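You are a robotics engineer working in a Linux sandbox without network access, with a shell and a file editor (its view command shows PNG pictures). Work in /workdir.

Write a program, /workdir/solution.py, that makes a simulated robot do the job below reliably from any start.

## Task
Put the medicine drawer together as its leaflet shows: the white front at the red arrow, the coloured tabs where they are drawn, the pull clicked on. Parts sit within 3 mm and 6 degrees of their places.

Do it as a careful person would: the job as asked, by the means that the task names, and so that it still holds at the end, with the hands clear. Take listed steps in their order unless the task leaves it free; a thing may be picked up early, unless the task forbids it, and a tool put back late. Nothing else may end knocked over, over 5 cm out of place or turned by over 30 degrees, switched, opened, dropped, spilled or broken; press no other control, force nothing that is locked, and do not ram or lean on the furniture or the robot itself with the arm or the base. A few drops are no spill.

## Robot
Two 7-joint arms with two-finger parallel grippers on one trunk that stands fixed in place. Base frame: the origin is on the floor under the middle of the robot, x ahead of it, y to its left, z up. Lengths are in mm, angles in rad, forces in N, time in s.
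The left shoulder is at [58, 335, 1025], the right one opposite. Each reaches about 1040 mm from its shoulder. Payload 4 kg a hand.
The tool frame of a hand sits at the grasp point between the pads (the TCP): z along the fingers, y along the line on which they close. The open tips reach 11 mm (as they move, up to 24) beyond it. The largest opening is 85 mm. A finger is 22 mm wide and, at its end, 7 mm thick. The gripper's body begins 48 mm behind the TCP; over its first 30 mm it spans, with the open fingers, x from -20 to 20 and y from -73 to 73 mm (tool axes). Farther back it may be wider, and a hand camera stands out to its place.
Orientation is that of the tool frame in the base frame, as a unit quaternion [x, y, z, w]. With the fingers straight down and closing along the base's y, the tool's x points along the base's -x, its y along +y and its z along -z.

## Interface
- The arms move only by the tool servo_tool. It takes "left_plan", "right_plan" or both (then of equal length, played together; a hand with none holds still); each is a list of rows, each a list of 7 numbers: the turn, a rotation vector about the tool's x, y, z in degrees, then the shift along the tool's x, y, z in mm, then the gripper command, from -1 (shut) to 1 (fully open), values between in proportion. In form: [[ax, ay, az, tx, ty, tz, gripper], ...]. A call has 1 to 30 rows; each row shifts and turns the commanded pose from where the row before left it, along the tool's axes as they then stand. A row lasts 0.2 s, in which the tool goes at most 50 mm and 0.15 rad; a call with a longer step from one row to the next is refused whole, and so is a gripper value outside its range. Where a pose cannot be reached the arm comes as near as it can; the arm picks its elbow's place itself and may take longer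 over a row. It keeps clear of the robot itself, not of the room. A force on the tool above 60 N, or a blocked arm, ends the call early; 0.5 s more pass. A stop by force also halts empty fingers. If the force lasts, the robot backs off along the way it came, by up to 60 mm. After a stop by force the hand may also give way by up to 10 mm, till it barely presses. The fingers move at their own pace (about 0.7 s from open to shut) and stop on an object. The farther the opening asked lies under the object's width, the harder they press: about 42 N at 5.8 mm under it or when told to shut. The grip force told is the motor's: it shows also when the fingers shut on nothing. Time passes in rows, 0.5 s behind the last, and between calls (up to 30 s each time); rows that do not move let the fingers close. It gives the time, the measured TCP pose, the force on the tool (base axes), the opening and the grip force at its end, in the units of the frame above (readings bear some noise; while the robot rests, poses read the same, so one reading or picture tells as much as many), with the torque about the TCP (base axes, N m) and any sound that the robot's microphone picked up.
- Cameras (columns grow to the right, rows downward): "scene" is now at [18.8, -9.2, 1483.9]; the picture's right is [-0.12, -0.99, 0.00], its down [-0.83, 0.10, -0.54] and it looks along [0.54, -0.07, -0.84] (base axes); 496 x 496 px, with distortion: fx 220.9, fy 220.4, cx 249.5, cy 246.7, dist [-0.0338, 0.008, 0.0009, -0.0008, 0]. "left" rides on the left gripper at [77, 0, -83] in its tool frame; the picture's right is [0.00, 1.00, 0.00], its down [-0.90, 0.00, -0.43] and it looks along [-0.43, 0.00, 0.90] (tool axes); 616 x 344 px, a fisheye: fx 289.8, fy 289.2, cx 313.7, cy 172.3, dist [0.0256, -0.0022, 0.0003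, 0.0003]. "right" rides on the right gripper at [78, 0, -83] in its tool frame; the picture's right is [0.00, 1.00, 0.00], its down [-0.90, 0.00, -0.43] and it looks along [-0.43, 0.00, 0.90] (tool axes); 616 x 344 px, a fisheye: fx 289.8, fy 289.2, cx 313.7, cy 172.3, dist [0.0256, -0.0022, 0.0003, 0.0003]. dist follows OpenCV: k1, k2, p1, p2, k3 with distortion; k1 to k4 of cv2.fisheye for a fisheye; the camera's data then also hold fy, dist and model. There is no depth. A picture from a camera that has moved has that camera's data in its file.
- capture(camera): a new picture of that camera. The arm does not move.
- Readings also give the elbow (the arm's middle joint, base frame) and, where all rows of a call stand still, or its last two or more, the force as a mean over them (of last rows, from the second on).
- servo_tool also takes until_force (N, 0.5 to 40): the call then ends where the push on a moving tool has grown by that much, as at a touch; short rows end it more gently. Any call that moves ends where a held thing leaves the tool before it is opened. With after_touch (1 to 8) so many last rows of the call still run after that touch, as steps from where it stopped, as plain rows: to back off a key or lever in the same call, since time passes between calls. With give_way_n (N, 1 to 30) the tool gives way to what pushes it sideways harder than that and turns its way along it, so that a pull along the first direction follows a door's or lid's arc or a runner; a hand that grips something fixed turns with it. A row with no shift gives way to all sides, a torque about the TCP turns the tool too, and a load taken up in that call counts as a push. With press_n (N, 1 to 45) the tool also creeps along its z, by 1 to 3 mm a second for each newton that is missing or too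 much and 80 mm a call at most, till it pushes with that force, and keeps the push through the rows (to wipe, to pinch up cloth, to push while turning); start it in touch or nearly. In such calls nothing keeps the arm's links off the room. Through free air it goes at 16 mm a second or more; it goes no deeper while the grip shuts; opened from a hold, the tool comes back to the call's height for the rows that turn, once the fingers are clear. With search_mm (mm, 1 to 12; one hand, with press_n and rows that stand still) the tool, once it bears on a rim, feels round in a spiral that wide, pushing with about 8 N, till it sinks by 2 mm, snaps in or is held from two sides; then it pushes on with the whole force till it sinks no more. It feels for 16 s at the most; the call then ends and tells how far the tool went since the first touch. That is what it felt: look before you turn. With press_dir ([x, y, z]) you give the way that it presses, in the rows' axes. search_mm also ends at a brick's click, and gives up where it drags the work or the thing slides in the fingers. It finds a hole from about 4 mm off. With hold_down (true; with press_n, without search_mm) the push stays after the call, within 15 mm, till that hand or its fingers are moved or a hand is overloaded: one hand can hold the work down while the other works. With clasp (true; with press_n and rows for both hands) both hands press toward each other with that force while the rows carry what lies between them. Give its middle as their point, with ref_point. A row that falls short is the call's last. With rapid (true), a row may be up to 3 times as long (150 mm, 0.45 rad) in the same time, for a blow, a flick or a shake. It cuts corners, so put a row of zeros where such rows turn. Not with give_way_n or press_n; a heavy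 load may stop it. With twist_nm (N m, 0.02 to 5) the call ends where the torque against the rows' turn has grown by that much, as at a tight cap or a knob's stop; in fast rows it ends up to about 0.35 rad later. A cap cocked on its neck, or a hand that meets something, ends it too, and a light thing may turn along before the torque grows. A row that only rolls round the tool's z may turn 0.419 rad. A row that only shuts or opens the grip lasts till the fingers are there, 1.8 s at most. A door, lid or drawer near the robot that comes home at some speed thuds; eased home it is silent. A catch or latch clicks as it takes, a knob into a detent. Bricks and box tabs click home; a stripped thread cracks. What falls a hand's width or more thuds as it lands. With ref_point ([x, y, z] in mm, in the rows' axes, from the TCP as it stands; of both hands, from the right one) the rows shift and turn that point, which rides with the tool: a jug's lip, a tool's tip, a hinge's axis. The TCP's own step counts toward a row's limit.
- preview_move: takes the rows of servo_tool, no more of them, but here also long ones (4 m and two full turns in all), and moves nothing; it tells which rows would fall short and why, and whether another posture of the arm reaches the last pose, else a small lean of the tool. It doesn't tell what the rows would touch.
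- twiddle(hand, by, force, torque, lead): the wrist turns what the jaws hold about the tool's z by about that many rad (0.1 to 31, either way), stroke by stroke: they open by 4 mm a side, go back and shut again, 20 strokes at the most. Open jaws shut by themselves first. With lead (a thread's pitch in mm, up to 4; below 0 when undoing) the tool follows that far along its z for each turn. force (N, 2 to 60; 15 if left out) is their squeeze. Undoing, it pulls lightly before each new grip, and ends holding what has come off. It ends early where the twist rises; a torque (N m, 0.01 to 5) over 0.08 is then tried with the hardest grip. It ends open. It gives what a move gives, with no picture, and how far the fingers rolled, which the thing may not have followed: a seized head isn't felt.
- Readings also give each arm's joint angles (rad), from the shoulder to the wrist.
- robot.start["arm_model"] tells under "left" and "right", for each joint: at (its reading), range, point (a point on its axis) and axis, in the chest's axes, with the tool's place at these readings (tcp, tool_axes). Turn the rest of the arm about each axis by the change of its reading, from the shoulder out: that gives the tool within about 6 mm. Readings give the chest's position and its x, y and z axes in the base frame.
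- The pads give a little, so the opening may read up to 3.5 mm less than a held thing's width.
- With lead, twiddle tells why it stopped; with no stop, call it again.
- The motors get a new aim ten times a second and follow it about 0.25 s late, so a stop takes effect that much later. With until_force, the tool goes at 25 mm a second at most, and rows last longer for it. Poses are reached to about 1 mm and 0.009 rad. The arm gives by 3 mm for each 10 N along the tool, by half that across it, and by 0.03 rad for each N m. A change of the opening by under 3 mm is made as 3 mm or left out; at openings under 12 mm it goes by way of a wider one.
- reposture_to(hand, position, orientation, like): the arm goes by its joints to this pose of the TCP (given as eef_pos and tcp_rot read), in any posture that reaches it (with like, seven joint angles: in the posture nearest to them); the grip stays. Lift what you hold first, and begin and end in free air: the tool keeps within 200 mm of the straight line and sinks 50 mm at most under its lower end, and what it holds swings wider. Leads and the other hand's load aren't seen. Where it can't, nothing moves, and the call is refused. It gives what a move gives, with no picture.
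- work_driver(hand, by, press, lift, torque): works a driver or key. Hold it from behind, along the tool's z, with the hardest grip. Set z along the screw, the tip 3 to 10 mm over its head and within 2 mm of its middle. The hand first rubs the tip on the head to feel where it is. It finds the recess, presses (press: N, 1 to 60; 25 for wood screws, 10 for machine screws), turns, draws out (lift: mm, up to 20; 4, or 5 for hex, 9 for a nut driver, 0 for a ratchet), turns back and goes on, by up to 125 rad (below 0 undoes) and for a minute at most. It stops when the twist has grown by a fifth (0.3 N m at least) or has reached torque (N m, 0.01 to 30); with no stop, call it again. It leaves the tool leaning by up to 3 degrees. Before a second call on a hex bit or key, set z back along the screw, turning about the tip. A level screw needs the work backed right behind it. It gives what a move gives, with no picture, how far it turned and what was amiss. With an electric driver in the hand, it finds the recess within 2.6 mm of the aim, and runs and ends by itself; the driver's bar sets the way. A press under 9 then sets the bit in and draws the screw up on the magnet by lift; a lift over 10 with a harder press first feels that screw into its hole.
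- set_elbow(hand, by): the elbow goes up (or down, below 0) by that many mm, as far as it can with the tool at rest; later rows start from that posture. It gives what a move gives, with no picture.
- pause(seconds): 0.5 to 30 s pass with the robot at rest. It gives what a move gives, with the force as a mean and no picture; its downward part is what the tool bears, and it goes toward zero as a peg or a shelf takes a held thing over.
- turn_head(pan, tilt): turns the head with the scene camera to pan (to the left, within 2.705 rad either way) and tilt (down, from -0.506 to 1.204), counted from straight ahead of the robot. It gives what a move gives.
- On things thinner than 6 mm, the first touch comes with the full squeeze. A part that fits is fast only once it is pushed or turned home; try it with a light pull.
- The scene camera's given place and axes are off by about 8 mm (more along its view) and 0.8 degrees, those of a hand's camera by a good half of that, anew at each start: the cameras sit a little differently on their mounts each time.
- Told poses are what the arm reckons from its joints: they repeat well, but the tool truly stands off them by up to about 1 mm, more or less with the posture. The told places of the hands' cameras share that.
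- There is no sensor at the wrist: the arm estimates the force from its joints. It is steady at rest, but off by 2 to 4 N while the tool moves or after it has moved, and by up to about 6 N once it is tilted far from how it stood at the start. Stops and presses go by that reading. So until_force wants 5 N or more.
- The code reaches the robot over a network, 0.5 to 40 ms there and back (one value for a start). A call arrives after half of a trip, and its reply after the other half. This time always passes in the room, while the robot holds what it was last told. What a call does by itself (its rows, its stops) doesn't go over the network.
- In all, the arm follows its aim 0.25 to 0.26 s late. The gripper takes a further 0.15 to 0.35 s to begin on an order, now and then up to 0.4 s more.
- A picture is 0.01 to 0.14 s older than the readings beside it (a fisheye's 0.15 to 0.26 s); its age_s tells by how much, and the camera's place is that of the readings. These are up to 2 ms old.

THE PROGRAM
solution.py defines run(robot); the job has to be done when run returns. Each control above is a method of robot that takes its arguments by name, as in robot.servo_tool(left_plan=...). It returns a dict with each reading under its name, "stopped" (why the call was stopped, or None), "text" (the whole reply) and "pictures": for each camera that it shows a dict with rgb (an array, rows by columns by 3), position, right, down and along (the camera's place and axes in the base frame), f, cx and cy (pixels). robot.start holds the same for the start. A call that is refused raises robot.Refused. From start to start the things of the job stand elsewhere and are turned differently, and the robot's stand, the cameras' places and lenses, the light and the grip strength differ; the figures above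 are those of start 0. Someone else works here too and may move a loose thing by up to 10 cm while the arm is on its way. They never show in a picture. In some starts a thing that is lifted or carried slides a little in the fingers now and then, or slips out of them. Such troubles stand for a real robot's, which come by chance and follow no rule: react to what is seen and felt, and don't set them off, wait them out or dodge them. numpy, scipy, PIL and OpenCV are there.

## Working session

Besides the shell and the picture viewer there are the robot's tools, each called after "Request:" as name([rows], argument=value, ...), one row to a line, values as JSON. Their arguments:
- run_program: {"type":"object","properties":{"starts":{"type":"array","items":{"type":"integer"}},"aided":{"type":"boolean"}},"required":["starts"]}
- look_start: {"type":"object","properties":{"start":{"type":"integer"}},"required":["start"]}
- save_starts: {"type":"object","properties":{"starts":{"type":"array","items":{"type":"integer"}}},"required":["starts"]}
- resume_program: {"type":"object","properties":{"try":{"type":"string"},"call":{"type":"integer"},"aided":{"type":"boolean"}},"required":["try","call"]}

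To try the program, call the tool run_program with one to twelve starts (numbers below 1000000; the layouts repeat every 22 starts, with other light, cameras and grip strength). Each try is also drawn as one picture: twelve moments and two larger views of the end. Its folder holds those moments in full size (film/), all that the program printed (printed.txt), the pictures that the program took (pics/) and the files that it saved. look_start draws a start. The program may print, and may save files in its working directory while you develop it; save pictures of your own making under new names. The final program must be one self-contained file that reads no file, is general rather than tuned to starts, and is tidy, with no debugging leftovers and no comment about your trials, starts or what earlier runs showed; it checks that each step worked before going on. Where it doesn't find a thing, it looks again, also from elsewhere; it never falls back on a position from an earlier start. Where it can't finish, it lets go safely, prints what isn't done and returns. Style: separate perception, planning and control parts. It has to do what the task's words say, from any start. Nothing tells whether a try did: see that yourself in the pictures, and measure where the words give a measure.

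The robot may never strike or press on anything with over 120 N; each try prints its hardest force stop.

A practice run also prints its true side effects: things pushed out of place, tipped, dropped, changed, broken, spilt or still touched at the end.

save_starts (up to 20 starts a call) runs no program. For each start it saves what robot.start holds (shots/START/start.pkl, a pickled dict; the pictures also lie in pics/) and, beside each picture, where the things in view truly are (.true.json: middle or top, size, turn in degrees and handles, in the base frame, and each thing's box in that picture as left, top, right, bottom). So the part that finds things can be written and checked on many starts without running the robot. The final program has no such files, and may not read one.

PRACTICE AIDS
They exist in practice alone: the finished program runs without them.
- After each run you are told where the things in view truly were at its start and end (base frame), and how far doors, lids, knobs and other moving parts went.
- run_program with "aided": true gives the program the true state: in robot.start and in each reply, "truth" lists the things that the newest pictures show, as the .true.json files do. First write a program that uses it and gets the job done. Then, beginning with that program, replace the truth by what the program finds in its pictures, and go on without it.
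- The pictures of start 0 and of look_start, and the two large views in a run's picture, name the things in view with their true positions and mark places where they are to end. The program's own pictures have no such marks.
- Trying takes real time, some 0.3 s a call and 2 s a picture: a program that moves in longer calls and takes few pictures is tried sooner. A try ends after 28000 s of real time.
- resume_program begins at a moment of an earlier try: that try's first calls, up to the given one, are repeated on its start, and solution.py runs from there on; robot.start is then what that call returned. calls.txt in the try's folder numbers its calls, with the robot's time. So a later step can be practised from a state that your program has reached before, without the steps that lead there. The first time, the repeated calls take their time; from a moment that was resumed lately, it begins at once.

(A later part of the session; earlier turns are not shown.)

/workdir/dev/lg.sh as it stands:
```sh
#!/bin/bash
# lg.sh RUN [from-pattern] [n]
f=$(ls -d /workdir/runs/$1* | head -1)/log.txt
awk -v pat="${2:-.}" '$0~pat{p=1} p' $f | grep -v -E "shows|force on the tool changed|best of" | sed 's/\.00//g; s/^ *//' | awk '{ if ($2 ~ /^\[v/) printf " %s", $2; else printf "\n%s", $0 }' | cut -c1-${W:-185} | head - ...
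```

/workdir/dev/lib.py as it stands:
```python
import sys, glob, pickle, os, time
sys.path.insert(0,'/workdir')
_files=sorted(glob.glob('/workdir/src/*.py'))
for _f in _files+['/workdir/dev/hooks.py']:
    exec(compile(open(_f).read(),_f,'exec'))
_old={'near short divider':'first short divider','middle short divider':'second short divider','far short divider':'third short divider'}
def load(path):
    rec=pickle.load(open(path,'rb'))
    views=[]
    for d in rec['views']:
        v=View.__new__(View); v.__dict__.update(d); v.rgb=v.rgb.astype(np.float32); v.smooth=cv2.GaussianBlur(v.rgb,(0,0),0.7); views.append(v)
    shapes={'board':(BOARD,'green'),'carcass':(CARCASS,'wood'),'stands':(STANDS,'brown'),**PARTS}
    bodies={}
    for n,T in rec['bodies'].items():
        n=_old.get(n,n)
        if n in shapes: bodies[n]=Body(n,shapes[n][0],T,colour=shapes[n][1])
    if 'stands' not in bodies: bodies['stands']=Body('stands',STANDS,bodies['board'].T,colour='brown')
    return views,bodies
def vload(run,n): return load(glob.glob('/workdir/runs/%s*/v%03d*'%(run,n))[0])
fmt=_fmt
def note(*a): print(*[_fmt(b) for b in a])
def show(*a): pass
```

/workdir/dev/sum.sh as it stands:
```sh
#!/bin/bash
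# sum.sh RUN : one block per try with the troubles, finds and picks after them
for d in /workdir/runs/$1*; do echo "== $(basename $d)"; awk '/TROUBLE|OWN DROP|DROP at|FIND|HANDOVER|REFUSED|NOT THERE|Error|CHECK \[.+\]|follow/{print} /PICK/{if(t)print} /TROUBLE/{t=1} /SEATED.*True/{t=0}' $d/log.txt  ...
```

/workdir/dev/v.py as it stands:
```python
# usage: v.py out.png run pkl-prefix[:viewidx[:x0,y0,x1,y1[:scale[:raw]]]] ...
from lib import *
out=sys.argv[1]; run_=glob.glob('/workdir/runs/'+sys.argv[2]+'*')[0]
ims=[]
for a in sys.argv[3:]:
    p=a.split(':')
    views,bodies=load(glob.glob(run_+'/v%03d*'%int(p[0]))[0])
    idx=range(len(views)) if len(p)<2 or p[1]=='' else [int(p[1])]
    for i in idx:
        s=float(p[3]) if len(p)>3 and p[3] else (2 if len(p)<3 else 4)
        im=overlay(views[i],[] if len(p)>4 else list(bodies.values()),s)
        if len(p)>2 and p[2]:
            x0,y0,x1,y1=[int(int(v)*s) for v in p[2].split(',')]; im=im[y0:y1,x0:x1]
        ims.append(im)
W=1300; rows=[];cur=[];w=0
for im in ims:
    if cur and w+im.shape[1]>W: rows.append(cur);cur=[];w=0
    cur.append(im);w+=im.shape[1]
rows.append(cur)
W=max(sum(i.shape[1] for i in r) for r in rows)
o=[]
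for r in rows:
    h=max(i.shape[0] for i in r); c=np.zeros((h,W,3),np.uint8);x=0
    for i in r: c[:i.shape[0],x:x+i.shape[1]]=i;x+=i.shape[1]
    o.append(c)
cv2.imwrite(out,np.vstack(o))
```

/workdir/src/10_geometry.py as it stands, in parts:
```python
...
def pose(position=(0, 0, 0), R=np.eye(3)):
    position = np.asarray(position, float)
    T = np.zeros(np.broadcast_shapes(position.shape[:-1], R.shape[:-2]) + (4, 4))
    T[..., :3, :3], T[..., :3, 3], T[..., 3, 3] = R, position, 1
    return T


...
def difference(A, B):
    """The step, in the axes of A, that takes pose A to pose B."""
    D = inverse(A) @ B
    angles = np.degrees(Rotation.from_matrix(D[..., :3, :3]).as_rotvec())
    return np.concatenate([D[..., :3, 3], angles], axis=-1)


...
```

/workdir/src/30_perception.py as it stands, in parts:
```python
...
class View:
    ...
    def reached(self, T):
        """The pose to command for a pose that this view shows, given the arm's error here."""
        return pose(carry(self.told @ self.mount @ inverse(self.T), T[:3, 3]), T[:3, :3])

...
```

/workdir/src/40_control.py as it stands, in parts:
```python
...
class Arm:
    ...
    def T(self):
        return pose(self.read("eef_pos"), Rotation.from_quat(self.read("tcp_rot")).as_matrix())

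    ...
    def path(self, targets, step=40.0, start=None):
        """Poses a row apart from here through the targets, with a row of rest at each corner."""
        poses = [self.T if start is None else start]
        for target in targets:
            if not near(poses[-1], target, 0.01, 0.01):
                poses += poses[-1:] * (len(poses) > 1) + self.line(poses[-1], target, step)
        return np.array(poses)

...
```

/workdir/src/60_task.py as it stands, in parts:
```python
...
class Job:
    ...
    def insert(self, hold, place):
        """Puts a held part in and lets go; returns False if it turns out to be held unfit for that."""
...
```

Request:
run_program(starts=[0,1,2,3,4,5,6,7])

```text
start 0: the program ran to its end; ended at 705 s after 389 calls; force stops 0; side effects: none; picture: runs/029_start0/film.png
truly, at the start (base frame, mm): drawer front middle [560.0, 225.0, 786.0], turned -90.0 degrees; drawer back middle [620.0, 225.0, 776.0], turned 90.0 degrees; long divider middle [680.0, -115.0, 774.0], turned 0.0 degrees; short divider middle [680.0, 225.0, 774.0], turned -90.0 degrees; red index tab middle [680.0, -180.0, 775.0], turned -90.0 degrees; short divider middle [800.0, 225.0, 774.0], turned -90.0 degrees; yellow index tab middle [740.0, -180.0, 775.0], turned -90.0 degrees; short divider middle [740.0, 225.0, 774.0], turned -90.0 degrees; blue index tab middle [800.0, -180.0, 775.0], turned -90.0 degrees; name plate middle [670.0, -248.0, 769.0], turned -90.0 degrees; teal pull middle [580.0, -205.0, 779.0], turned -90.0 degrees; plaster pack middle [565.0, 420.0, 748.0], turned -87.0 degrees; gauze pack middle [640.0, 415.0, 748.0], turned -94.0 degrees; ointment pack middle [715.0, 420.0, 748.0], turned -88.0 degrees
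truly, at the end (base frame, mm): drawer front middle [591.0, 19.0, 791.0], turned -90.0 degrees; drawer back middle [791.0, 20.0, 781.0], turned 90.0 degrees; long divider middle [690.0, 19.0, 779.0], turned 0.0 degrees; short divider middle [740.0, 20.0, 779.0], turned -90.0 degrees; red index tab middle [641.0, 56.0, 804.0], turned -89.0 degrees; short divider middle [641.0, 19.0, 779.0], turned -90.0 degrees; yellow index tab middle [691.0, -16.0, 804.0], turned -90.0 degrees; short divider middle [691.0, 20.0, 779.0], turned -90.0 degrees; blue index tab middle [740.0, 57.0, 804.0], turned -89.0 degrees; name plate middle [581.0, 19.0, 809.0], turned -90.0 degrees; teal pull middle [580.0, 19.0, 806.0], turned -90.0 degrees; plaster pack middle [565.0, 420.0, 748.0], turned -87.0 degrees; folded green t-shirt middle [661.0, -425.0, 771.0], turned -89.0 degrees; gauze pack middle [640.0, 415.0, 748.0], turned -94.0 degrees; folded green t-shirt middle [660.0, -434.0, 750.0], turned -91.0 degrees; ointment pack middle [715.0, 420.0, 748.0], turned -88.0 degrees
Try 1 for the long divider: own drop.
Try 2 for the long divider: the part slipped out of the fingers.
Try 1 for the second short divider: own drop.
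Try 1 for the third short divider: own drop.
Try 1 for the pull: own drop.
The drawer is put together.

start 1: the program ran to its end; ended at 1114 s after 518 calls; force stops 0; side effects: none; picture: runs/029_start1/film.png
truly, at the start (base frame, mm): drawer front middle [560.0, 225.0, 786.0], turned -90.0 degrees; drawer back middle [620.0, 225.0, 776.0], turned 90.0 degrees; long divider middle [680.0, -115.0, 774.0], turned 0.0 degrees; short divider middle [680.0, 225.0, 774.0], turned -90.0 degrees; red index tab middle [680.0, -180.0, 775.0], turned -90.0 degrees; short divider middle [800.0, 225.0, 774.0], turned -90.0 degrees; yellow index tab middle [740.0, -180.0, 775.0], turned -90.0 degrees; short divider middle [740.0, 225.0, 774.0], turned -90.0 degrees; blue index tab middle [800.0, -180.0, 775.0], turned -90.0 degrees; name plate middle [670.0, -248.0, 769.0], turned -90.0 degrees; teal pull middle [580.0, -205.0, 779.0], turned -90.0 degrees; medicine drawer carcass middle [690.0, 20.0, 778.0], turned -90.0 degrees; drawer parts board middle [680.0, 20.0, 760.0], turned -90.0 degrees; plaster pack middle [565.0, 420.0, 748.0], turned -87.0 degrees; gauze pack middle [640.0, 415.0, 748.0], turned -94.0 degrees; ointment pack middle [715.0, 420.0, 748.0], turned -88.0 degrees
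truly, at the end (base frame, mm): drawer front middle [592.0, 19.0, 791.0], turned -90.0 degrees; drawer back middle [792.0, 19.0, 781.0], turned 90.0 degrees; long divider middle [692.0, 19.0, 779.0], turned 0.0 degrees; short divider middle [742.0, 19.0, 779.0], turned 90.0 degrees; red index tab middle [642.0, 54.0, 804.0], turned -89.0 degrees; short divider middle [642.0, 18.0, 779.0], turned -90.0 degrees; yellow index tab middle [692.0, -17.0, 804.0], turned -90.0 degrees; short divider middle [692.0, 19.0, 779.0], turned -90.0 degrees; blue index tab middle [742.0, 56.0, 804.0], turned -90.0 degrees; name plate middle [583.0, 19.0, 809.0], turned -90.0 degrees; teal pull middle [581.0, 19.0, 806.0], turned -90.0 degrees; plaster pack middle [565.0, 420.0, 748.0], turned -87.0 degrees; folded green t-shirt middle [661.0, -425.0, 771.0], turned -89.0 degrees; gauze pack middle [640.0, 415.0, 748.0], turned -94.0 degrees; folded green t-shirt middle [660.0, -434.0, 750.0], turned -91.0 degrees; ointment pack middle [715.0, 420.0, 748.0], turned -88.0 degrees
Try 1 for the back: own drop.
Try 1 for the front: own drop.
Try 2 for the front: the fingers did not get hold of the front.
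Try 3 for the front: the front is not to be found.
Try 4 for the front: the part slipped out of the fingers.
Try 5 for the front: the part slipped out of the fingers.
Try 6 for the front: the part slipped out of the fingers.
Try 1 for the first short divider: the first short divider is no longer where it was.
Try 2 for the first short divider: the first short divider is no longer where it was.
Try 3 for the first short divider: the first short divider is no longer where it was.
The drawer is put together.

start 2: the program ran to its end; ended at 951 s after 489 calls; force stops 0; side effects: none; picture: runs/029_start2/film.png
truly, at the start (base frame, mm): drawer front middle [560.0, 225.0, 786.0], turned -90.0 degrees; drawer back middle [620.0, 225.0, 776.0], turned 90.0 degrees; long divider middle [680.0, -115.0, 774.0], turned 0.0 degrees; short divider middle [680.0, 225.0, 774.0], turned -90.0 degrees; red index tab middle [680.0, -180.0, 775.0], turned -90.0 degrees; short divider middle [800.0, 225.0, 774.0], turned -90.0 degrees; yellow index tab middle [740.0, -180.0, 775.0], turned -90.0 degrees; short divider middle [740.0, 225.0, 774.0], turned -90.0 degrees; blue index tab middle [800.0, -180.0, 775.0], turned -90.0 degrees; name plate middle [670.0, -248.0, 769.0], turned -90.0 degrees; teal pull middle [580.0, -205.0, 779.0], turned -90.0 degrees; medicine drawer carcass middle [690.0, 20.0, 778.0], turned -90.0 degrees; drawer parts board middle [680.0, 20.0, 760.0], turned -90.0 degrees; folded green t-shirt middle [661.0, -425.0, 771.0], turned -89.0 degrees; plaster pack middle [565.0, 420.0, 748.0], turned -87.0 degrees; folded green t-shirt middle [660.0, -434.0, 750.0], turned -91.0 degrees
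truly, at the end (base frame, mm): drawer front middle [592.0, 18.0, 791.0], turned -90.0 degrees; drawer back middle [792.0, 19.0, 781.0], turned 90.0 degrees; long divider middle [692.0, 19.0, 779.0], turned 0.0 degrees; short divider middle [741.0, 19.0, 779.0], turned -90.0 degrees; red index tab middle [642.0, 54.0, 804.0], turned -89.0 degrees; short divider middle [642.0, 18.0, 779.0], turned -90.0 degrees; yellow index tab middle [692.0, -17.0, 804.0], turned -90.0 degrees; short divider middle [692.0, 19.0, 779.0], turned -90.0 degrees; blue index tab middle [741.0, 56.0, 804.0], turned -90.0 degrees; name plate middle [583.0, 19.0, 809.0], turned 90.0 degrees; teal pull middle [582.0, 18.0, 806.0], turned -90.0 degrees; plaster pack middle [565.0, 420.0, 748.0], turned -87.0 degrees; folded green t-shirt middle [661.0, -425.0, 771.0], turned -89.0 degrees; gauze pack middle [640.0, 415.0, 748.0], turned -94.0 degrees; folded green t-shirt middle [660.0, -434.0, 750.0], turned -91.0 degrees; ointment pack middle [715.0, 420.0, 748.0], turned -88.0 degrees
Try 1 for the back: own drop.
Try 1 for the long divider: own drop.
Try 1 for the first short divider: own drop.
Try 2 for the first short divider: the fingers did not get hold of the first short divider.
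Try 3 for the first short divider: the fingers did not get hold of the first short divider.
Try 1 for the second short divider: the second short divider is no longer where it was.
Try 1 for the yellow tab: own drop.
Try 1 for the name plate: the part slipped out of the fingers.
Try 2 for the name plate: own drop.
The drawer is put together.

start 3: the program ran to its end; ended at 784 s after 419 calls; force stops 0; side effects: none; picture: runs/029_start3/film.png
truly, at the start (base frame, mm): drawer front middle [560.0, 225.0, 786.0], turned -90.0 degrees; drawer back middle [620.0, 225.0, 776.0], turned 90.0 degrees; long divider middle [680.0, -115.0, 774.0], turned 0.0 degrees; short divider middle [680.0, 225.0, 774.0], turned -90.0 degrees; red index tab middle [680.0, -180.0, 775.0], turned -90.0 degrees; short divider middle [800.0, 225.0, 774.0], turned -90.0 degrees; yellow index tab middle [740.0, -180.0, 775.0], turned -90.0 degrees; short divider middle [740.0, 225.0, 774.0], turned -90.0 degrees; blue index tab middle [800.0, -180.0, 775.0], turned -90.0 degrees; name plate middle [670.0, -248.0, 769.0], turned -90.0 degrees; teal pull middle [580.0, -205.0, 779.0], turned -90.0 degrees; folded green t-shirt middle [661.0, -425.0, 771.0], turned -89.0 degrees; medicine drawer carcass middle [690.0, 20.0, 778.0], turned -90.0 degrees; drawer parts board middle [680.0, 20.0, 760.0], turned -90.0 degrees; folded green t-shirt middle [660.0, -434.0, 750.0], turned -91.0 degrees
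truly, at the end (base frame, mm): drawer front middle [591.0, 18.0, 791.0], turned -90.0 degrees; drawer back middle [791.0, 20.0, 781.0], turned 90.0 degrees; long divider middle [691.0, 19.0, 779.0], turned 0.0 degrees; short divider middle [741.0, 19.0, 779.0], turned -90.0 degrees; red index tab middle [641.0, 54.0, 804.0], turned -89.0 degrees; short divider middle [641.0, 19.0, 779.0], turned -90.0 degrees; yellow index tab middle [692.0, -18.0, 804.0], turned 90.0 degrees; short divider middle [691.0, 19.0, 779.0], turned -90.0 degrees; blue index tab middle [741.0, 56.0, 804.0], turned -90.0 degrees; name plate middle [582.0, 18.0, 809.0], turned -90.0 degrees; teal pull middle [581.0, 18.0, 806.0], turned -89.0 degrees; plaster pack middle [565.0, 420.0, 748.0], turned -87.0 degrees; folded green t-shirt middle [661.0, -425.0, 771.0], turned -89.0 degrees; gauze pack middle [640.0, 415.0, 748.0], turned -94.0 degrees; folded green t-shirt middle [660.0, -434.0, 750.0], turned -91.0 degrees; ointment pack middle [715.0, 420.0, 748.0], turned -88.0 degrees
Try 1 for the long divider: own drop.
Try 2 for the long divider: the part slipped out of the fingers.
Try 1 for the first short divider: own drop.
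Try 1 for the second short divider: the part slipped out of the fingers.
Try 1 for the red tab: own drop.
Try 1 for the yellow tab: own drop.
The drawer is put together.

start 4: the program ran to its end; ended at 814 s after 418 calls; force stops 0; side effects: none; picture: runs/029_start4/film.png
truly, at the start (base frame, mm): drawer front middle [560.0, 225.0, 786.0], turned -90.0 degrees; drawer back middle [620.0, 225.0, 776.0], turned 90.0 degrees; long divider middle [680.0, -115.0, 774.0], turned 0.0 degrees; short divider middle [680.0, 225.0, 774.0], turned -90.0 degrees; red index tab middle [680.0, -180.0, 775.0], turned -90.0 degrees; short divider middle [800.0, 225.0, 774.0], turned -90.0 degrees; yellow index tab middle [740.0, -180.0, 775.0], turned -90.0 degrees; short divider middle [740.0, 225.0, 774.0], turned -90.0 degrees; blue index tab middle [800.0, -180.0, 775.0], turned -90.0 degrees; name plate middle [670.0, -248.0, 769.0], turned -90.0 degrees; teal pull middle [549.0, -202.0, 771.0], turned -46.0 degrees; folded green t-shirt middle [661.0, -425.0, 771.0], turned -89.0 degrees; folded green t-shirt middle [660.0, -434.0, 750.0], turned -91.0 degrees; medicine drawer carcass middle [690.0, 20.0, 778.0], turned -90.0 degrees; drawer parts board middle [680.0, 20.0, 760.0], turned -90.0 degrees; plaster pack middle [565.0, 420.0, 748.0], turned -87.0 degrees
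truly, at the end (base frame, mm): drawer front middle [592.0, 19.0, 791.0], turned -90.0 degrees; drawer back middle [792.0, 20.0, 781.0], turned 90.0 degrees; long divider middle [692.0, 19.0, 779.0], turned 0.0 degrees; short divider middle [742.0, 19.0, 779.0], turned -90.0 degrees; red index tab middle [642.0, 55.0, 804.0], turned -90.0 degrees; short divider middle [642.0, 20.0, 779.0], turned -90.0 degrees; yellow index tab middle [692.0, -14.0, 804.0], turned -90.0 degrees; short divider middle [692.0, 20.0, 779.0], turned -90.0 degrees; blue index tab middle [742.0, 55.0, 804.0], turned 90.0 degrees; name plate middle [583.0, 20.0, 809.0], turned -90.0 degrees; teal pull middle [581.0, 19.0, 806.0], turned -90.0 degrees; plaster pack middle [565.0, 420.0, 748.0], turned -87.0 degrees; folded green t-shirt middle [661.0, -425.0, 771.0], turned -89.0 degrees; gauze pack middle [640.0, 415.0, 748.0], turned -94.0 degrees; folded green t-shirt middle [660.0, -434.0, 750.0], turned -91.0 degrees; ointment pack middle [715.0, 420.0, 748.0], turned -88.0 degrees
Try 1 for the front: own drop.
Try 1 for the long divider: own drop.
Try 1 for the second short divider: own drop.
Try 1 for the red tab: the part slipped out of the fingers.
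Try 1 for the blue tab: own drop.
The drawer is put together.

start 5: the program ran to its end; ended at 850 s after 455 calls; force stops 0; side effects: none; picture: runs/029_start5/film.png
truly, at the start (base frame, mm): drawer front middle [560.0, 275.0, 786.0], turned -90.0 degrees; drawer back middle [620.0, 275.0, 776.0], turned 90.0 degrees; long divider middle [680.0, -65.0, 774.0], turned 0.0 degrees; short divider middle [680.0, 275.0, 774.0], turned -90.0 degrees; red index tab middle [680.0, -130.0, 775.0], turned -90.0 degrees; short divider middle [800.0, 275.0, 774.0], turned -90.0 degrees; yellow index tab middle [740.0, -130.0, 775.0], turned -90.0 degrees; short divider middle [740.0, 275.0, 774.0], turned -90.0 degrees; blue index tab middle [800.0, -130.0, 775.0], turned -90.0 degrees; name plate middle [670.0, -198.0, 769.0], turned -90.0 degrees; teal pull middle [561.0, -173.0, 771.0], turned -67.0 degrees; folded green t-shirt middle [661.0, -375.0, 771.0], turned -89.0 degrees; folded green t-shirt middle [660.0, -384.0, 750.0], turned -91.0 degrees; medicine drawer carcass middle [690.0, 70.0, 778.0], turned -90.0 degrees; drawer parts board middle [680.0, 70.0, 760.0], turned -90.0 degrees
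truly, at the end (base frame, mm): drawer front middle [591.0, 70.0, 791.0], turned -90.0 degrees; drawer back middle [791.0, 69.0, 781.0], turned 90.0 degrees; long divider middle [691.0, 69.0, 779.0], turned 0.0 degrees; short divider middle [741.0, 69.0, 779.0], turned -90.0 degrees; red index tab middle [641.0, 106.0, 804.0], turned -89.0 degrees; short divider middle [641.0, 69.0, 779.0], turned -90.0 degrees; yellow index tab middle [692.0, 33.0, 804.0], turned 90.0 degrees; short divider middle [691.0, 69.0, 779.0], turned -90.0 degrees; blue index tab middle [742.0, 105.0, 804.0], turned -89.0 degrees; name plate middle [582.0, 69.0, 809.0], turned -90.0 degrees; teal pull middle [581.0, 70.0, 806.0], turned -90.0 degrees; plaster pack middle [565.0, 470.0, 748.0], turned -87.0 degrees; folded green t-shirt middle [661.0, -375.0, 771.0], turned -89.0 degrees; gauze pack middle [640.0, 465.0, 748.0], turned -94.0 degrees; folded green t-shirt middle [660.0, -384.0, 750.0], turned -91.0 degrees; ointment pack middle [715.0, 470.0, 748.0], turned -88.0 degrees
Try 1 for the back: own drop.
Try 1 for the first short divider: own drop.
Try 1 for the second short divider: own drop.
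Try 1 for the yellow tab: own drop.
Try 1 for the blue tab: own drop.
Try 1 for the pull: own drop.
Try 1 for the name plate: the robot refused a move: the rows must be a list of 1 to 30 entries.
The drawer is put together.

start 6: the program ran to its end; ended at 1552 s after 743 calls; force stops 0; side effects: none; picture: runs/029_start6/film.png
truly, at the start (base frame, mm): drawer front middle [560.0, 175.0, 786.0], turned -90.0 degrees; drawer back middle [620.0, 175.0, 776.0], turned 90.0 degrees; long divider middle [680.0, -165.0, 774.0], turned 0.0 degrees; short divider middle [680.0, 175.0, 774.0], turned -90.0 degrees; red index tab middle [680.0, -230.0, 775.0], turned -90.0 degrees; short divider middle [800.0, 175.0, 774.0], turned -90.0 degrees; yellow index tab middle [740.0, -230.0, 775.0], turned -90.0 degrees; short divider middle [740.0, 175.0, 774.0], turned -90.0 degrees; blue index tab middle [800.0, -230.0, 775.0], turned -90.0 degrees; name plate middle [670.0, -298.0, 769.0], turned -90.0 degrees; teal pull middle [576.0, -217.0, 775.0], turned -117.0 degrees; folded green t-shirt middle [661.0, -475.0, 771.0], turned -89.0 degrees; folded green t-shirt middle [660.0, -484.0, 750.0], turned -91.0 degrees; medicine drawer carcass middle [690.0, -30.0, 778.0], turned -90.0 degrees; plaster pack middle [565.0, 370.0, 748.0], turned -87.0 degrees; drawer parts board middle [680.0, -30.0, 760.0], turned -90.0 degrees
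truly, at the end (base frame, mm): drawer front middle [580.0, -21.0, 791.0], turned -91.0 degrees; drawer back middle [780.0, -25.0, 781.0], turned 89.0 degrees; long divider middle [680.0, -23.0, 779.0], turned -1.0 degrees; short divider middle [729.0, -24.0, 779.0], turned -91.0 degrees; red index tab middle [631.0, 14.0, 804.0], turned -91.0 degrees; short divider middle [630.0, -22.0, 779.0], turned -91.0 degrees; yellow index tab middle [678.0, -59.0, 804.0], turned 89.0 degrees; short divider middle [679.0, -23.0, 779.0], turned -91.0 degrees; blue index tab middle [730.0, 13.0, 804.0], turned -92.0 degrees; name plate middle [643.0, -257.0, 752.0], turned -98.0 degrees; teal pull middle [570.0, -20.0, 806.0], turned -91.0 degrees; plaster pack middle [565.0, 370.0, 748.0], turned -87.0 degrees; folded green t-shirt middle [661.0, -475.0, 771.0], turned -89.0 degrees; gauze pack middle [640.0, 365.0, 748.0], turned -94.0 degrees; folded green t-shirt middle [660.0, -484.0, 750.0], turned -91.0 degrees; ointment pack middle [715.0, 370.0, 748.0], turned -88.0 degrees
Try 1 for the back: own drop.
Try 2 for the back: the back is not to be found.
Try 1 for the third short divider: the part slipped out of the fingers.
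Try 2 for the third short divider: the third short divider does not go in.
Try 3 for the third short divider: the part slipped out of the fingers.
Try 4 for the third short divider: the third short divider does not sit well in the fingers.
Try 5 for the third short divider: the third short divider does not go in.
Try 1 for the yellow tab: own drop.
Try 1 for the blue tab: own drop.
Try 1 for the name plate: own drop.
Try 2 for the name plate: the name plate is not to be found.
Try 3 for the name plate: the fingers did not get hold of the name plate.
Try 4 for the name plate: the fingers did not get hold of the name plate.
Try 5 for the name plate: the fingers did not get hold of the name plate.
Try 6 for the name plate: the fingers did not get hold of the name plate.
Try 7 for the name plate: the name plate is not to be found.
Try 8 for the name plate: the name plate is not to be found.
Try 9 for the name plate: the fingers did not get hold of the name plate.
Try 10 for the name plate: the fingers did not get hold of the name plate.
Not finished: the fingers did not get hold of the name plate. Not in place: name plate.

start 7: the program ran to its end; ended at 576 s after 329 calls; force stops 0; side effects: none; picture: runs/029_start7/film.png
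truly, at the start (base frame, mm): drawer front middle [560.0, 225.0, 786.0], turned -90.0 degrees; drawer back middle [620.0, 225.0, 776.0], turned 90.0 degrees; long divider middle [680.0, -115.0, 774.0], turned 0.0 degrees; short divider middle [680.0, 225.0, 774.0], turned -90.0 degrees; red index tab middle [680.0, -180.0, 775.0], turned -90.0 degrees; short divider middle [800.0, 225.0, 774.0], turned -90.0 degrees; yellow index tab middle [740.0, -180.0, 775.0], turned -90.0 degrees; short divider middle [740.0, 225.0, 774.0], turned -90.0 degrees; blue index tab middle [800.0, -180.0, 775.0], turned -90.0 degrees; name plate middle [670.0, -248.0, 769.0], turned -90.0 degrees; teal pull middle [580.0, -205.0, 779.0], turned -90.0 degrees; medicine drawer carcass middle [690.0, 20.0, 778.0], turned -90.0 degrees; drawer parts board middle [680.0, 20.0, 760.0], turned -90.0 degrees; folded green t-shirt middle [661.0, -425.0, 771.0], turned -89.0 degrees; folded green t-shirt middle [660.0, -434.0, 750.0], turned -91.0 degrees; plaster pack middle [565.0, 420.0, 748.0], turned -87.0 degrees
truly, at the end (base frame, mm): drawer front middle [591.0, 20.0, 791.0], turned -90.0 degrees; drawer back middle [791.0, 20.0, 781.0], turned 90.0 degrees; long divider middle [691.0, 20.0, 779.0], turned 0.0 degrees; short divider middle [741.0, 20.0, 779.0], turned -90.0 degrees; red index tab middle [641.0, 56.0, 804.0], turned -90.0 degrees; short divider middle [641.0, 20.0, 779.0], turned -90.0 degrees; yellow index tab middle [691.0, -16.0, 804.0], turned -90.0 degrees; short divider middle [691.0, 20.0, 779.0], turned -90.0 degrees; blue index tab middle [741.0, 57.0, 804.0], turned -90.0 degrees; name plate middle [582.0, 20.0, 809.0], turned -90.0 degrees; teal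 pull middle [580.0, 20.0, 806.0], turned -90.0 degrees; plaster pack middle [565.0, 420.0, 748.0], turned -87.0 degrees; folded green t-shirt middle [661.0, -425.0, 771.0], turned -89.0 degrees; gauze pack middle [640.0, 415.0, 748.0], turned -94.0 degrees; folded green t-shirt middle [660.0, -434.0, 750.0], turned -91.0 degrees; ointment pack middle [715.0, 420.0, 748.0], turned -88.0 degrees
Try 1 for the front: own drop.
Try 1 for the third short divider: own drop.
Try 1 for the pull: own drop.
The drawer is put together.
```

```bash
cd /workdir; W=150 dev/sum.sh 029_start6 | tail -62
```

```text
567 TROUBLE the third short divider does not sit well in the fingers
583 FIND third short divider 4915 0.96 0.95 -0.03 [-113 164 2.34 -0.50 68 1.48]
602 FIND third short divider 2274 0.80 0.96 1.16 [-113 166 3.83 -1.35 66 0.79]
602 PICK third short divider l w4.0 tip[0 -39 31] z[0 -0.26 -0.97] x[0 -1 0.30] 22 skew 45
701 TROUBLE the third short divider does not go in
721 FIND third short divider 1140 0.88 0.76 4.95 [-72 -247 5.51 0.15 -0.68 -179]
721 FIND third short divider 325 0.05 0.54 -3.69 [164 -261 11 3.64 -151 -0.93]
721 FIND third short divider 62 0.20 0.46 -6.77 [-41 -312 -11 48 54 -78]
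750 FIND third short divider 3925 0.85 0.75 1.20 [-72 -252 47 179 0.95 0.31]
781 FIND third short divider 1981 0.68 0.89 5.95 [-73 -253 6.12 -0.33 0.24 -179]
781 FIND third short divider 383 0.41 0.73 -0.59 [-73 -251 -0.13 0.43 -0.34 0.56]
781 PICK third short divider r w4.0 tip[0 -19 31] z[0 0.26 -0.97] x[0 1 0.30] 22 skew 0
857 OWN DROP yellow tab [739 -237 885]
868 FIND yellow tab 394 0.81 0.92 -0.02 [50 -200 8.25 -0.01 -1.50 -0.88]
892 FIND yellow tab 194 0.71 0.95 -0.53 [49 -201 13 -1 -1.09 1.32]
892 PICK yellow tab r w10 tip[0 2 22] z[0 0.26 -0.97] x[0 1 0.30] 22 skew 0
951 OWN DROP blue tab [798 -241 884]
962 FIND blue tab 338 0.68 0.90 0.68 [155 -198 6.52 0.20 -90 -0.17]
986 FIND blue tab 307 0.58 0.88 2.01 [122 -198 7.60 1.01 88 0.10]
986 PICK blue tab r w30 tip[-2 0 15] z[0.87 0 0.50] x[-0.50 0 0.90] 22 skew 0
1006 HANDOVER r w30 tip[-3 1 16] z[0.86 0.01 0.50] x[-0.50 0 0.90] l w10 tip[0 -3 26] z[0 -0.50 -0.87] x[0 -0.90 0.50] [10 -190 80]
1055 FIND pull 916 0.44 0.96 1.45 [-100 -193 14 -3.35 -15 -27]
1143 OWN DROP name plate [642 -230 891]
1153 FIND name plate 729 0.96 0.92 -0.28 [-72 -224 2.06 125 3.33 125]
1172 FIND name plate 416 0.85 0.96 4.44 [-72 -225 5.90 0.74 88 0.91]
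1172 FIND name plate 12 0.84 0.96 4.48 [-72 -225 5.94 -125 1.04 -128]
1172 FIND name plate 12 0.85 0.96 4.47 [-72 -225 5.93 -125 1.03 -128]
1172 TROUBLE the name plate is not to be found
1191 FIND name plate 717 1 0.92 -0.19 [-72 -224 2.19 125 3.69 125]
1211 FIND name plate 338 0.84 0.94 3.74 [-36 -225 7.70 -130 -1.77 122]
1211 PICK name plate r w50 tip[-1 0 18] z[-1 0 0] x[-0 0 -1] 22 skew 0
1233 TROUBLE the fingers did not get hold of the name plate
1240 FIND name plate 751 1 0.93 0.16 [-36 -224 2.07 -1.57 -89 1.70]
1258 FIND name plate 350 0.89 0.95 3.69 [-36 -225 6.82 1.17 -92 -1.52]
1258 PICK name plate r w50 tip[-1 0 10] z[-1 0 0] x[-0 0 -1] 22 skew 0
1280 TROUBLE the fingers did not get hold of the name plate
1287 FIND name plate 721 0.94 0.88 0.27 [-72 -223 3.33 126 3.95 124]
1304 FIND name plate 332 0.88 0.95 3.86 [-36 -225 6.74 1.25 -91 -1.37]
1304 PICK name plate r w50 tip[-1 0 26] z[-1 0 0] x[-0 0 -1] 22 skew 0
1325 TROUBLE the fingers did not get hold of the name plate
1332 FIND name plate 744 0.88 0.90 -2.07 [-36 -224 1.94 125 -6.82 -123]
1350 FIND name plate 323 0.76 0.93 3.49 [-36 -225 6.93 -127 -3.15 123]
1350 PICK name plate r w50 tip[-5 0 34] z[-1 0 0] x[-0 0 -1] 22 skew 0
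1374 TROUBLE the fingers did not get hold of the name plate
1382 FIND name plate 772 0.96 0.90 -2.46 [-35 -224 1.40 125 -7.64 -124]
1400 FIND name plate 365 0.85 0.95 4.20 [-35 -225 6.66 1.42 -90 -2.51]
1400 FIND name plate 9 0.85 0.95 4.17 [-35 -225 6.68 -126 -1.94 124]
1400 FIND name plate 9 0.85 0.95 4.17 [-35 -225 6.66 1.41 -90 -2.54]
1400 TROUBLE the name plate is not to be found
1420 FIND name plate 725 0.89 0.91 -1.69 [-71 -223 1.76 123 5.03 123]
1437 FIND name plate 392 0.96 0.95 5.60 [-34 -224 6.63 -126 1.12 126]
1437 FIND name plate 6 0.96 0.95 5.60 [-34 -224 6.63 -0.80 -89 -0.91]
1437 FIND name plate 6 0.96 0.95 5.60 [-70 -224 6.74 126 -1.30 126]
1437 TROUBLE the name plate is not to be found
1457 FIND name plate 768 1 0.92 0.77 [-35 -224 2.19 -1.52 -89 0.01]
1475 FIND name plate 344 0.89 0.95 3.84 [-35 -225 6.94 -128 -0.92 123]
1475 PICK name plate r w36 tip[-1 16 18] z[-1 0 0] x[0 1 0] 12 skew 0
1494 TROUBLE the fingers did not get hold of the name plate
1503 FIND name plate 700 0.90 0.90 -1.58 [-34 -224 1.49 -4.15 -90 3.10]
1521 FIND name plate 333 0.85 0.94 3.42 [-70 -225 5.59 2.61 88 1.57]
1521 PICK name plate r w36 tip[-3 16 18] z[-0.97 -0.26 0] x[0.30 -1 0] 12 skew 0
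1546 TROUBLE the fingers did not get hold of the name plate
```

```bash
cd /workdir; grep -n -E "follow|kit|TROUBLE|_close" runs/029_start6/log.txt | cut -c1-150 | head -50; ls runs/029_start6/*close* | tail -12 | xargs -n1 basename | tr '\n' ' '
```

```text
4:  18.0 kit [689.22 -30.62 748.12 0.00 -0.00 -0.05] [[4.50 0.10 -6.01 -0.48 0.13 -0.21] [1.44 1.19 -6.46 -0.12 0.26 -0.30]]
32:  54.8 TROUBLE own drop
39:  86.6 follow board 0.55 0.52 [0.34 0.13 0.00 0.01 0.00 0.07]
40:  86.6 follow board 0.55 0.52 [0.35 0.13 0.00 0.01 0.00 0.07]
41:  86.6 follow board 0.55 0.52 [0.35 0.13 0.00 0.01 0.00 0.07]
42:  86.6   [v005_close]
52:  86.6 TROUBLE the back is not to be found
59: 135.2 follow board 0.53 0.51 [0.28 0.16 0.00 0.01 0.00 0.06]
60: 135.2 follow board 0.53 0.51 [0.29 0.16 0.00 0.01 0.00 0.06]
61: 135.2 follow board 0.53 0.51 [0.29 0.16 0.00 0.01 0.00 0.06]
62: 135.2   [v007_close]
188: 319.8 TROUBLE the part slipped out of the fingers
195: 351.9   [v030_close]
285: 464.0 TROUBLE the third short divider does not go in
293: 504.0   [v046_close]
307: 522.0 TROUBLE the part slipped out of the fingers
314: 552.8   [v049_close]
327: 567.2 TROUBLE the third short divider does not sit well in the fingers
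335: 602.2   [v052_close]
421: 701.5 TROUBLE the third short divider does not go in
439: 781.8   [v068_close]
501: 857.3 TROUBLE own drop
508: 892.0   [v079_close]
546: 951.9 TROUBLE own drop
553: 986.8   [v086_close]
596:1055.6   [v093_close]
634:1143.0 TROUBLE own drop
641:1172.5   [v100_close]
651:1172.5 TROUBLE the name plate is not to be found
658:1211.0   [v102_close]
670:1233.1 TROUBLE the fingers did not get hold of the name plate
677:1258.4   [v105_close]
689:1280.4 TROUBLE the fingers did not get hold of the name plate
696:1304.8   [v108_close]
708:1325.2 TROUBLE the fingers did not get hold of the name plate
715:1350.6   [v111_close]
727:1374.7 TROUBLE the fingers did not get hold of the name plate
734:1400.2   [v114_close]
744:1400.2 TROUBLE the name plate is not to be found
751:1437.5   [v116_close]
761:1437.5 TROUBLE the name plate is not to be found
768:1475.8   [v118_close]
780:1494.5 TROUBLE the fingers did not get hold of the name plate
787:1521.2   [v121_close]
799:1546.4 TROUBLE the fingers did not get hold of the name plate
v079_close.pkl v086_close.pkl v093_close.pkl v100_close.pkl v102_close.pkl v105_close.pkl v108_close.pkl v111_close.pkl v114_close.pkl v116_close.pkl v118_close.pkl v121_close.pkl 
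```

```bash
cd /workdir/dev; python3 v.py /tmp/a.png 029_start6 105:0::1.05 105:1::1.05 105:2::1.05 5:0::1.05; cat > /tmp/a4.py <<'EOF'
import sys; sys.path.insert(0,'/workdir/dev')
from sim import *
for n in (1,4,5,30,79,100,104,105,108):
    views,B=vload('029_start6',n)
    print(n,difference(np.eye(4),B['board'].T),difference(B['board'].T,B['carcass'].T)[[0,1,5]])
    for v in views: print('     ',v.name,difference(np.eye(4),v.error), v.T[:3,3].round(), v.T[:3,2])
EOF
python3 /tmp/a4.py
```

```text
1 [689.22 -30.71 748.12   0.    -0.    -0.05] [-0.1   0.15 -0.02]
      left [-0.05  0.11  0.04 -0.02 -0.01  0.02] [ 614.  139. 1101.] [-0.01 -0.01 -1.  ]
      right [ 0.1   0.04 -0.02 -0.01  0.02 -0.  ] [ 620. -178. 1101.] [ 0. -0. -1.]
      left [-0.03 -0.    0.    0.   -0.01 -0.  ] [ 635.  278. 1016.] [ 0.   -0.52 -0.85]
      right [ 0.11 -0.04  0.02  0.01  0.01 -0.  ] [ 640. -331. 1016.] [ 0.    0.53 -0.85]
4 [689.53 -30.62 748.12   0.    -0.    -0.03] [-0.02  0.11 -0.04]
      left [-0.32 -0.25  0.07 -0.03 -0.05 -0.03] [ 619.  124. 1095.] [-0. -0. -1.]
      right [ 0.86 -0.05 -0.48  0.16  0.07 -0.  ] [ 617. -193. 1095.] [ 0.   -0.01 -1.  ]
      left [ 0.02  0.42 -0.03 -0.06  0.   -0.03] [ 635.  274. 1022.] [-0.   -0.52 -0.85]
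      right [-0.28 -0.08  0.17 -0.1  -0.11  0.01] [ 641. -334. 1023.] [ 0.    0.53 -0.85]
5 [688.99 -30.61 748.12   0.01  -0.    -0.1 ] [ 0.18 -0.16 -0.06]
      left [-2.35 -0.96  0.02 -0.09 -0.05  0.07] [717. 249. 936.] [-0.44 -0.53 -0.72]
      right [ 1.82 -1.52  1.44 -0.06  0.14  0.01] [758.  33. 930.] [-0.58  0.36 -0.73]
      left [ 0.1  -2.7  -1.25  0.21 -0.04  0.11] [539.  94. 959.] [ 0.54  0.23 -0.81]
30 [689.15 -30.69 748.12   0.02  -0.    -0.06] [ 0.7   0.65 -0.26]
      left [-2.15 -0.3   0.24  0.   -0.02  0.09] [750. 190. 959.] [-0.42 -0.51 -0.75]
      right [ 0.56 -0.55  1.52 -0.1   0.09  0.03] [756. -57. 954.] [-0.39  0.5  -0.78]
      left [ 0.46 -2.54 -0.25  0.21 -0.03  0.05] [574.  33. 981.] [ 0.51  0.26 -0.82]
79 [690.39 -31.56 748.13   0.04  -0.    -0.07] [-9.8   7.08 -1.09]
      right [ 3.35 -1.6  -1.22  0.15  0.21 -0.03] [ 761. -354.  904.] [-0.22  0.65 -0.73]
      right [ 0.49 -2.55 -0.62  0.01  0.02 -0.02] [ 725. -139.  928.] [ 0.11 -0.58 -0.81]
      right [-1.42 -1.57 -0.16  0.02 -0.17 -0.02] [ 648. -229.  928.] [ 0.55 -0.09 -0.83]
100 [689.78 -32.39 748.13   0.04  -0.    -0.25] [-9.1   7.48 -1.08]
      right [ 0.8  -2.09 -0.45  0.08 -0.04 -0.1 ] [ 652. -161.  911.] [-0.06 -0.58 -0.82]
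      right [ 3.42 -0.28 -0.2   0.1  -0.01  0.01] [ 708. -317.  909.] [-0.45  0.24 -0.86]
      right [-1.62 -2.26 -0.43  0.16 -0.12  0.01] [ 545. -222.  911.] [ 0.53 -0.23 -0.82]
104 [688.76 -30.65 748.14   0.03  -0.    -0.12] [-9.41  7.35 -1.11]
      left [ 0.01  0.    0.07 -0.02 -0.1   0.02] [ 617.  125. 1094.] [-0.01  0.   -1.  ]
      right [ 0.82 -0.37 -0.95  0.05  0.08 -0.02] [ 616. -191. 1095.] [ 0.   -0.01 -1.  ]
      left [ 0.09  1.24 -0.09  0.06  0.08  0.03] [ 632.  276. 1022.] [ 0.   -0.52 -0.85]
      right [-0.28  0.24 -0.13  0.01 -0.11 -0.  ] [ 637. -334. 1022.] [ 0.    0.53 -0.85]
105 [689.1  -31.89 748.14   0.03  -0.    -0.15] [-9.31  7.45 -1.19]
      right [ 3.27 -2.47 -1.12  0.07  0.02  0.09] [ 732. -339.  885.] [-0.6   0.41 -0.69]
      right [-0.04 -2.93 -1.05 -0.04  0.04 -0.07] [ 658. -131.  888.] [-0.12 -0.73 -0.67]
      right [-1.56 -2.4  -0.51  0.16 -0.1  -0.08] [ 544. -222.  910.] [ 0.54 -0.23 -0.81]
108 [689.46 -32.58 748.14   0.02  -0.    -0.25] [-9.38  7.37 -1.12]
      right [ 3.75 -1.59 -0.71 -0.01  0.08  0.16] [ 733. -337.  886.] [-0.6   0.38 -0.71]
      right [ 0.08 -2.81 -0.79 -0.06  0.03 -0.04] [ 657. -129.  888.] [-0.12 -0.73 -0.67]
      right [-1.77 -2.24 -0.81  0.11 -0.11 -0.04] [ 544. -220.  912.] [ 0.53 -0.23 -0.81]
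```

View /tmp/a.png

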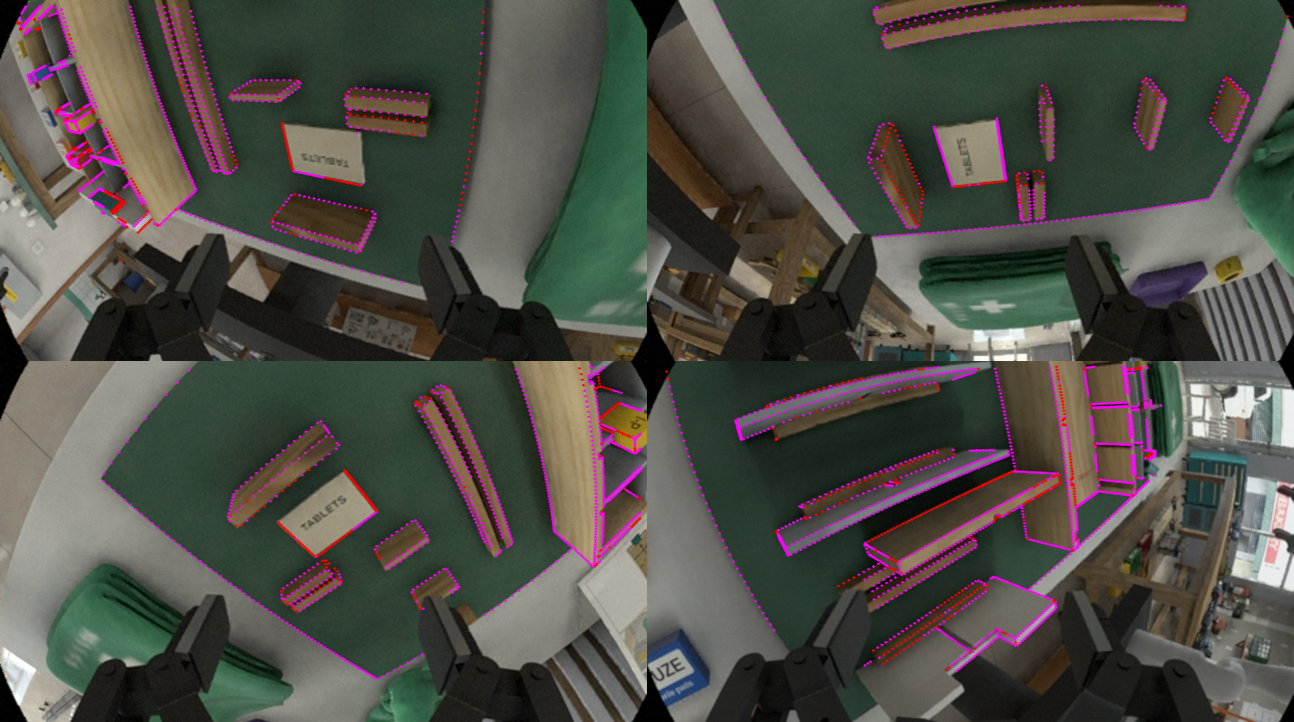

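```bash
cd /workdir; grep -h " kit " runs/02[3459]*/log.txt | awk '{print $5, $11, $17}' | tr '\n' '|'; echo; grep -A0 -E "reached|gripped" runs/029_start6/log.txt | tail -12 | cut -c1-120
```

```text
751.29 16.69 3.89|754.09 -2.16 -1.38|751.17 0.91 -1.68|750.86 -2.34 7.50|749.88 1.29 0.66|750.61 -0.52 1.82|750.94 11.14 -10.16|751.12 3.07 -0.48|751.69 3.01 -3.16|750.69 -3.41 -1.36|750.53 3.02 -2.11|749.41 6.86 -2.32|751.66 -0.41 3.11|751.47 0.61 -1.92|751.31 -2.66 7.29|748.47 -6.21 -7.04|751.16 2.87 -4.09|749.05 -6.86 -7.33|748.59 -1.16 -10.37|750.71 2.35 1.04|751.50 -1.62 1.00|751.50 -0.94 -10.17|748.87 3.68 0.54|749.84 1.39 -13.15|750.35 -5.86 9.76|750.27 2.68 3.53|751.04 2.61 16.47|749.94 -2.06 -1.77|750.23 3.25 -2.26|750.03 6.38 -2.69|749.50 0.56 2.75|748.82 -6.40 -7.18|750.88 11.14 -10.03|751.32 2.79 -4.08|748.12 -6.01 -6.46|751.67 2.89 -0.63|
--
1319.8 reached [-0.42 -0.21 -0.60 -0.23 0.00 0.15] [-0.50 0.20 -0.90]
1321.7 gripped 0.00 50.00 [1.40 0.10 2.80] [0.48 -0.71 -3.80 0.23 -0.00 0.03]
--
1367.0 reached [0.49 0.29 0.15 -0.11 -0.11 0.25] [0.30 -0.80 -0.50]
1370.4 gripped 0.00 50.00 [-1.10 -1.40 11.60] [2.50 1.17 -7.35 0.12 0.69 0.03]
--
1488.2 reached [0.56 0.00 0.63 -0.32 0.00 -0.12] [0.40 0.00 -0.70]
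1491.7 gripped 0.00 36.00 [-0.90 1.60 3.10] [-0.13 1.01 -1.67 0.08 0.08 -0.12]
--
1540.5 reached [0.86 0.15 -1.73 -0.07 -0.04 -0.19] [-1.50 2.50 4.50]
1543.2 gripped 0.00 36.00 [-4.20 2.80 10.90] [-0.92 0.97 -5.11 0.10 -0.13 0.33]
```

```bash
cd /workdir; W=150 dev/lg.sh 029_start6 "1258.4" 16; sed -n '600,603p' runs/029_start6/calls.txt | cut -c1-200; cat > /tmp/a4.py <<'EOF'
import sys; sys.path.insert(0,'/workdir/dev')
from sim import *
for run,ns in (('029_start6',(103,106,109,112,119,122)),):
  for n in ns:
    views,B=vload(run,n); v=views[0]; p=B['name plate']
    print(n,p.middle,p.T[:3,0],'corr',v.reached(p.T)[:3,3]-p.T[:3,3],'hand',(v.hands[1][1]@pose(69*Z))[:3,3])
EOF
python3 /tmp/a4.py
```

```text
 [v105_close]
1258.4 FIND name plate 350 0.89 0.95 3.69 [-36.69 -225.83 6.82 1.17 -92.19 -1.52]
1258.4 lettering 52.14
1258.4 rest 2.81 [0.72]
1258.4 plans [16.81 inf 16.76 13.08]
1258.4 PICK name plate r w50.0 tip[-1 0 10] z[-1 0 0] x[-0 0 -1] 22 skew 0 [v106_pick]
1273.6 reached [0.64 0.60 0.24 0 -0.11 0.17] [-0.20 0.70 0.80]
1276.6 gripped 0 50 [0.10 1.10 4.10] [0.83 -0.40 -3.76 0 0.23 -0.06]
1280.4 TROUBLE the fingers did not get hold of the name plate
1280.4 checkpoint at call 638 [v107_search]
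1287.8 FIND name plate 721 0.94 0.88 0.27 [-72.36 -223.90 3.33 126.49 3.95 124.61]
1287.8 lettering -73.91 [v108_close]
1304.8 FIND name plate 332 0.88 0.95 3.86 [-36.80 -225.55 6.74 1.25 -91.83 -1.37]
1304.8 lettering 51.42
1304.8 rest 2.49 [0.73]
1304.8 plans [16.80 inf 16.76 13.08]
600 1187.3 s servo_tool
601 1187.3 s capture
602 1187.3 s capture
603 1191.9 s servo_tool
103 [ 631.51 -254.12  754.62] [-0.  0.  1.] corr [-0.1  -0.35  0.1 ] hand [ 634.3  -257.32  774.3 ]
106 [ 631.77 -255.04  754.16] [-0.  0.  1.] corr [-0.1  -0.21  0.3 ] hand [ 642.52 -257.3   773.5 ]
109 [ 631.17 -254.78  754.2 ] [-0.  0.  1.] corr [-0.15 -0.27  0.01] hand [ 626.28 -258.32  772.6 ]
112 [ 631.41 -254.83  754.43] [-0.  0.  1.] corr [-0.1  -0.39 -0.02] hand [ 617.42 -257.64  769.9 ]
119 [ 634.95 -258.69  754.37] [-0. -0.  1.] corr [0.24 0.04 0.23] hand [ 635.1 -240.3  775.8]
122 [ 637.03 -255.    754.15] [ 0. -0.  1.] corr [-0.17  0.88 -0.52] hand [ 635.75 -235.46  772.67]
```

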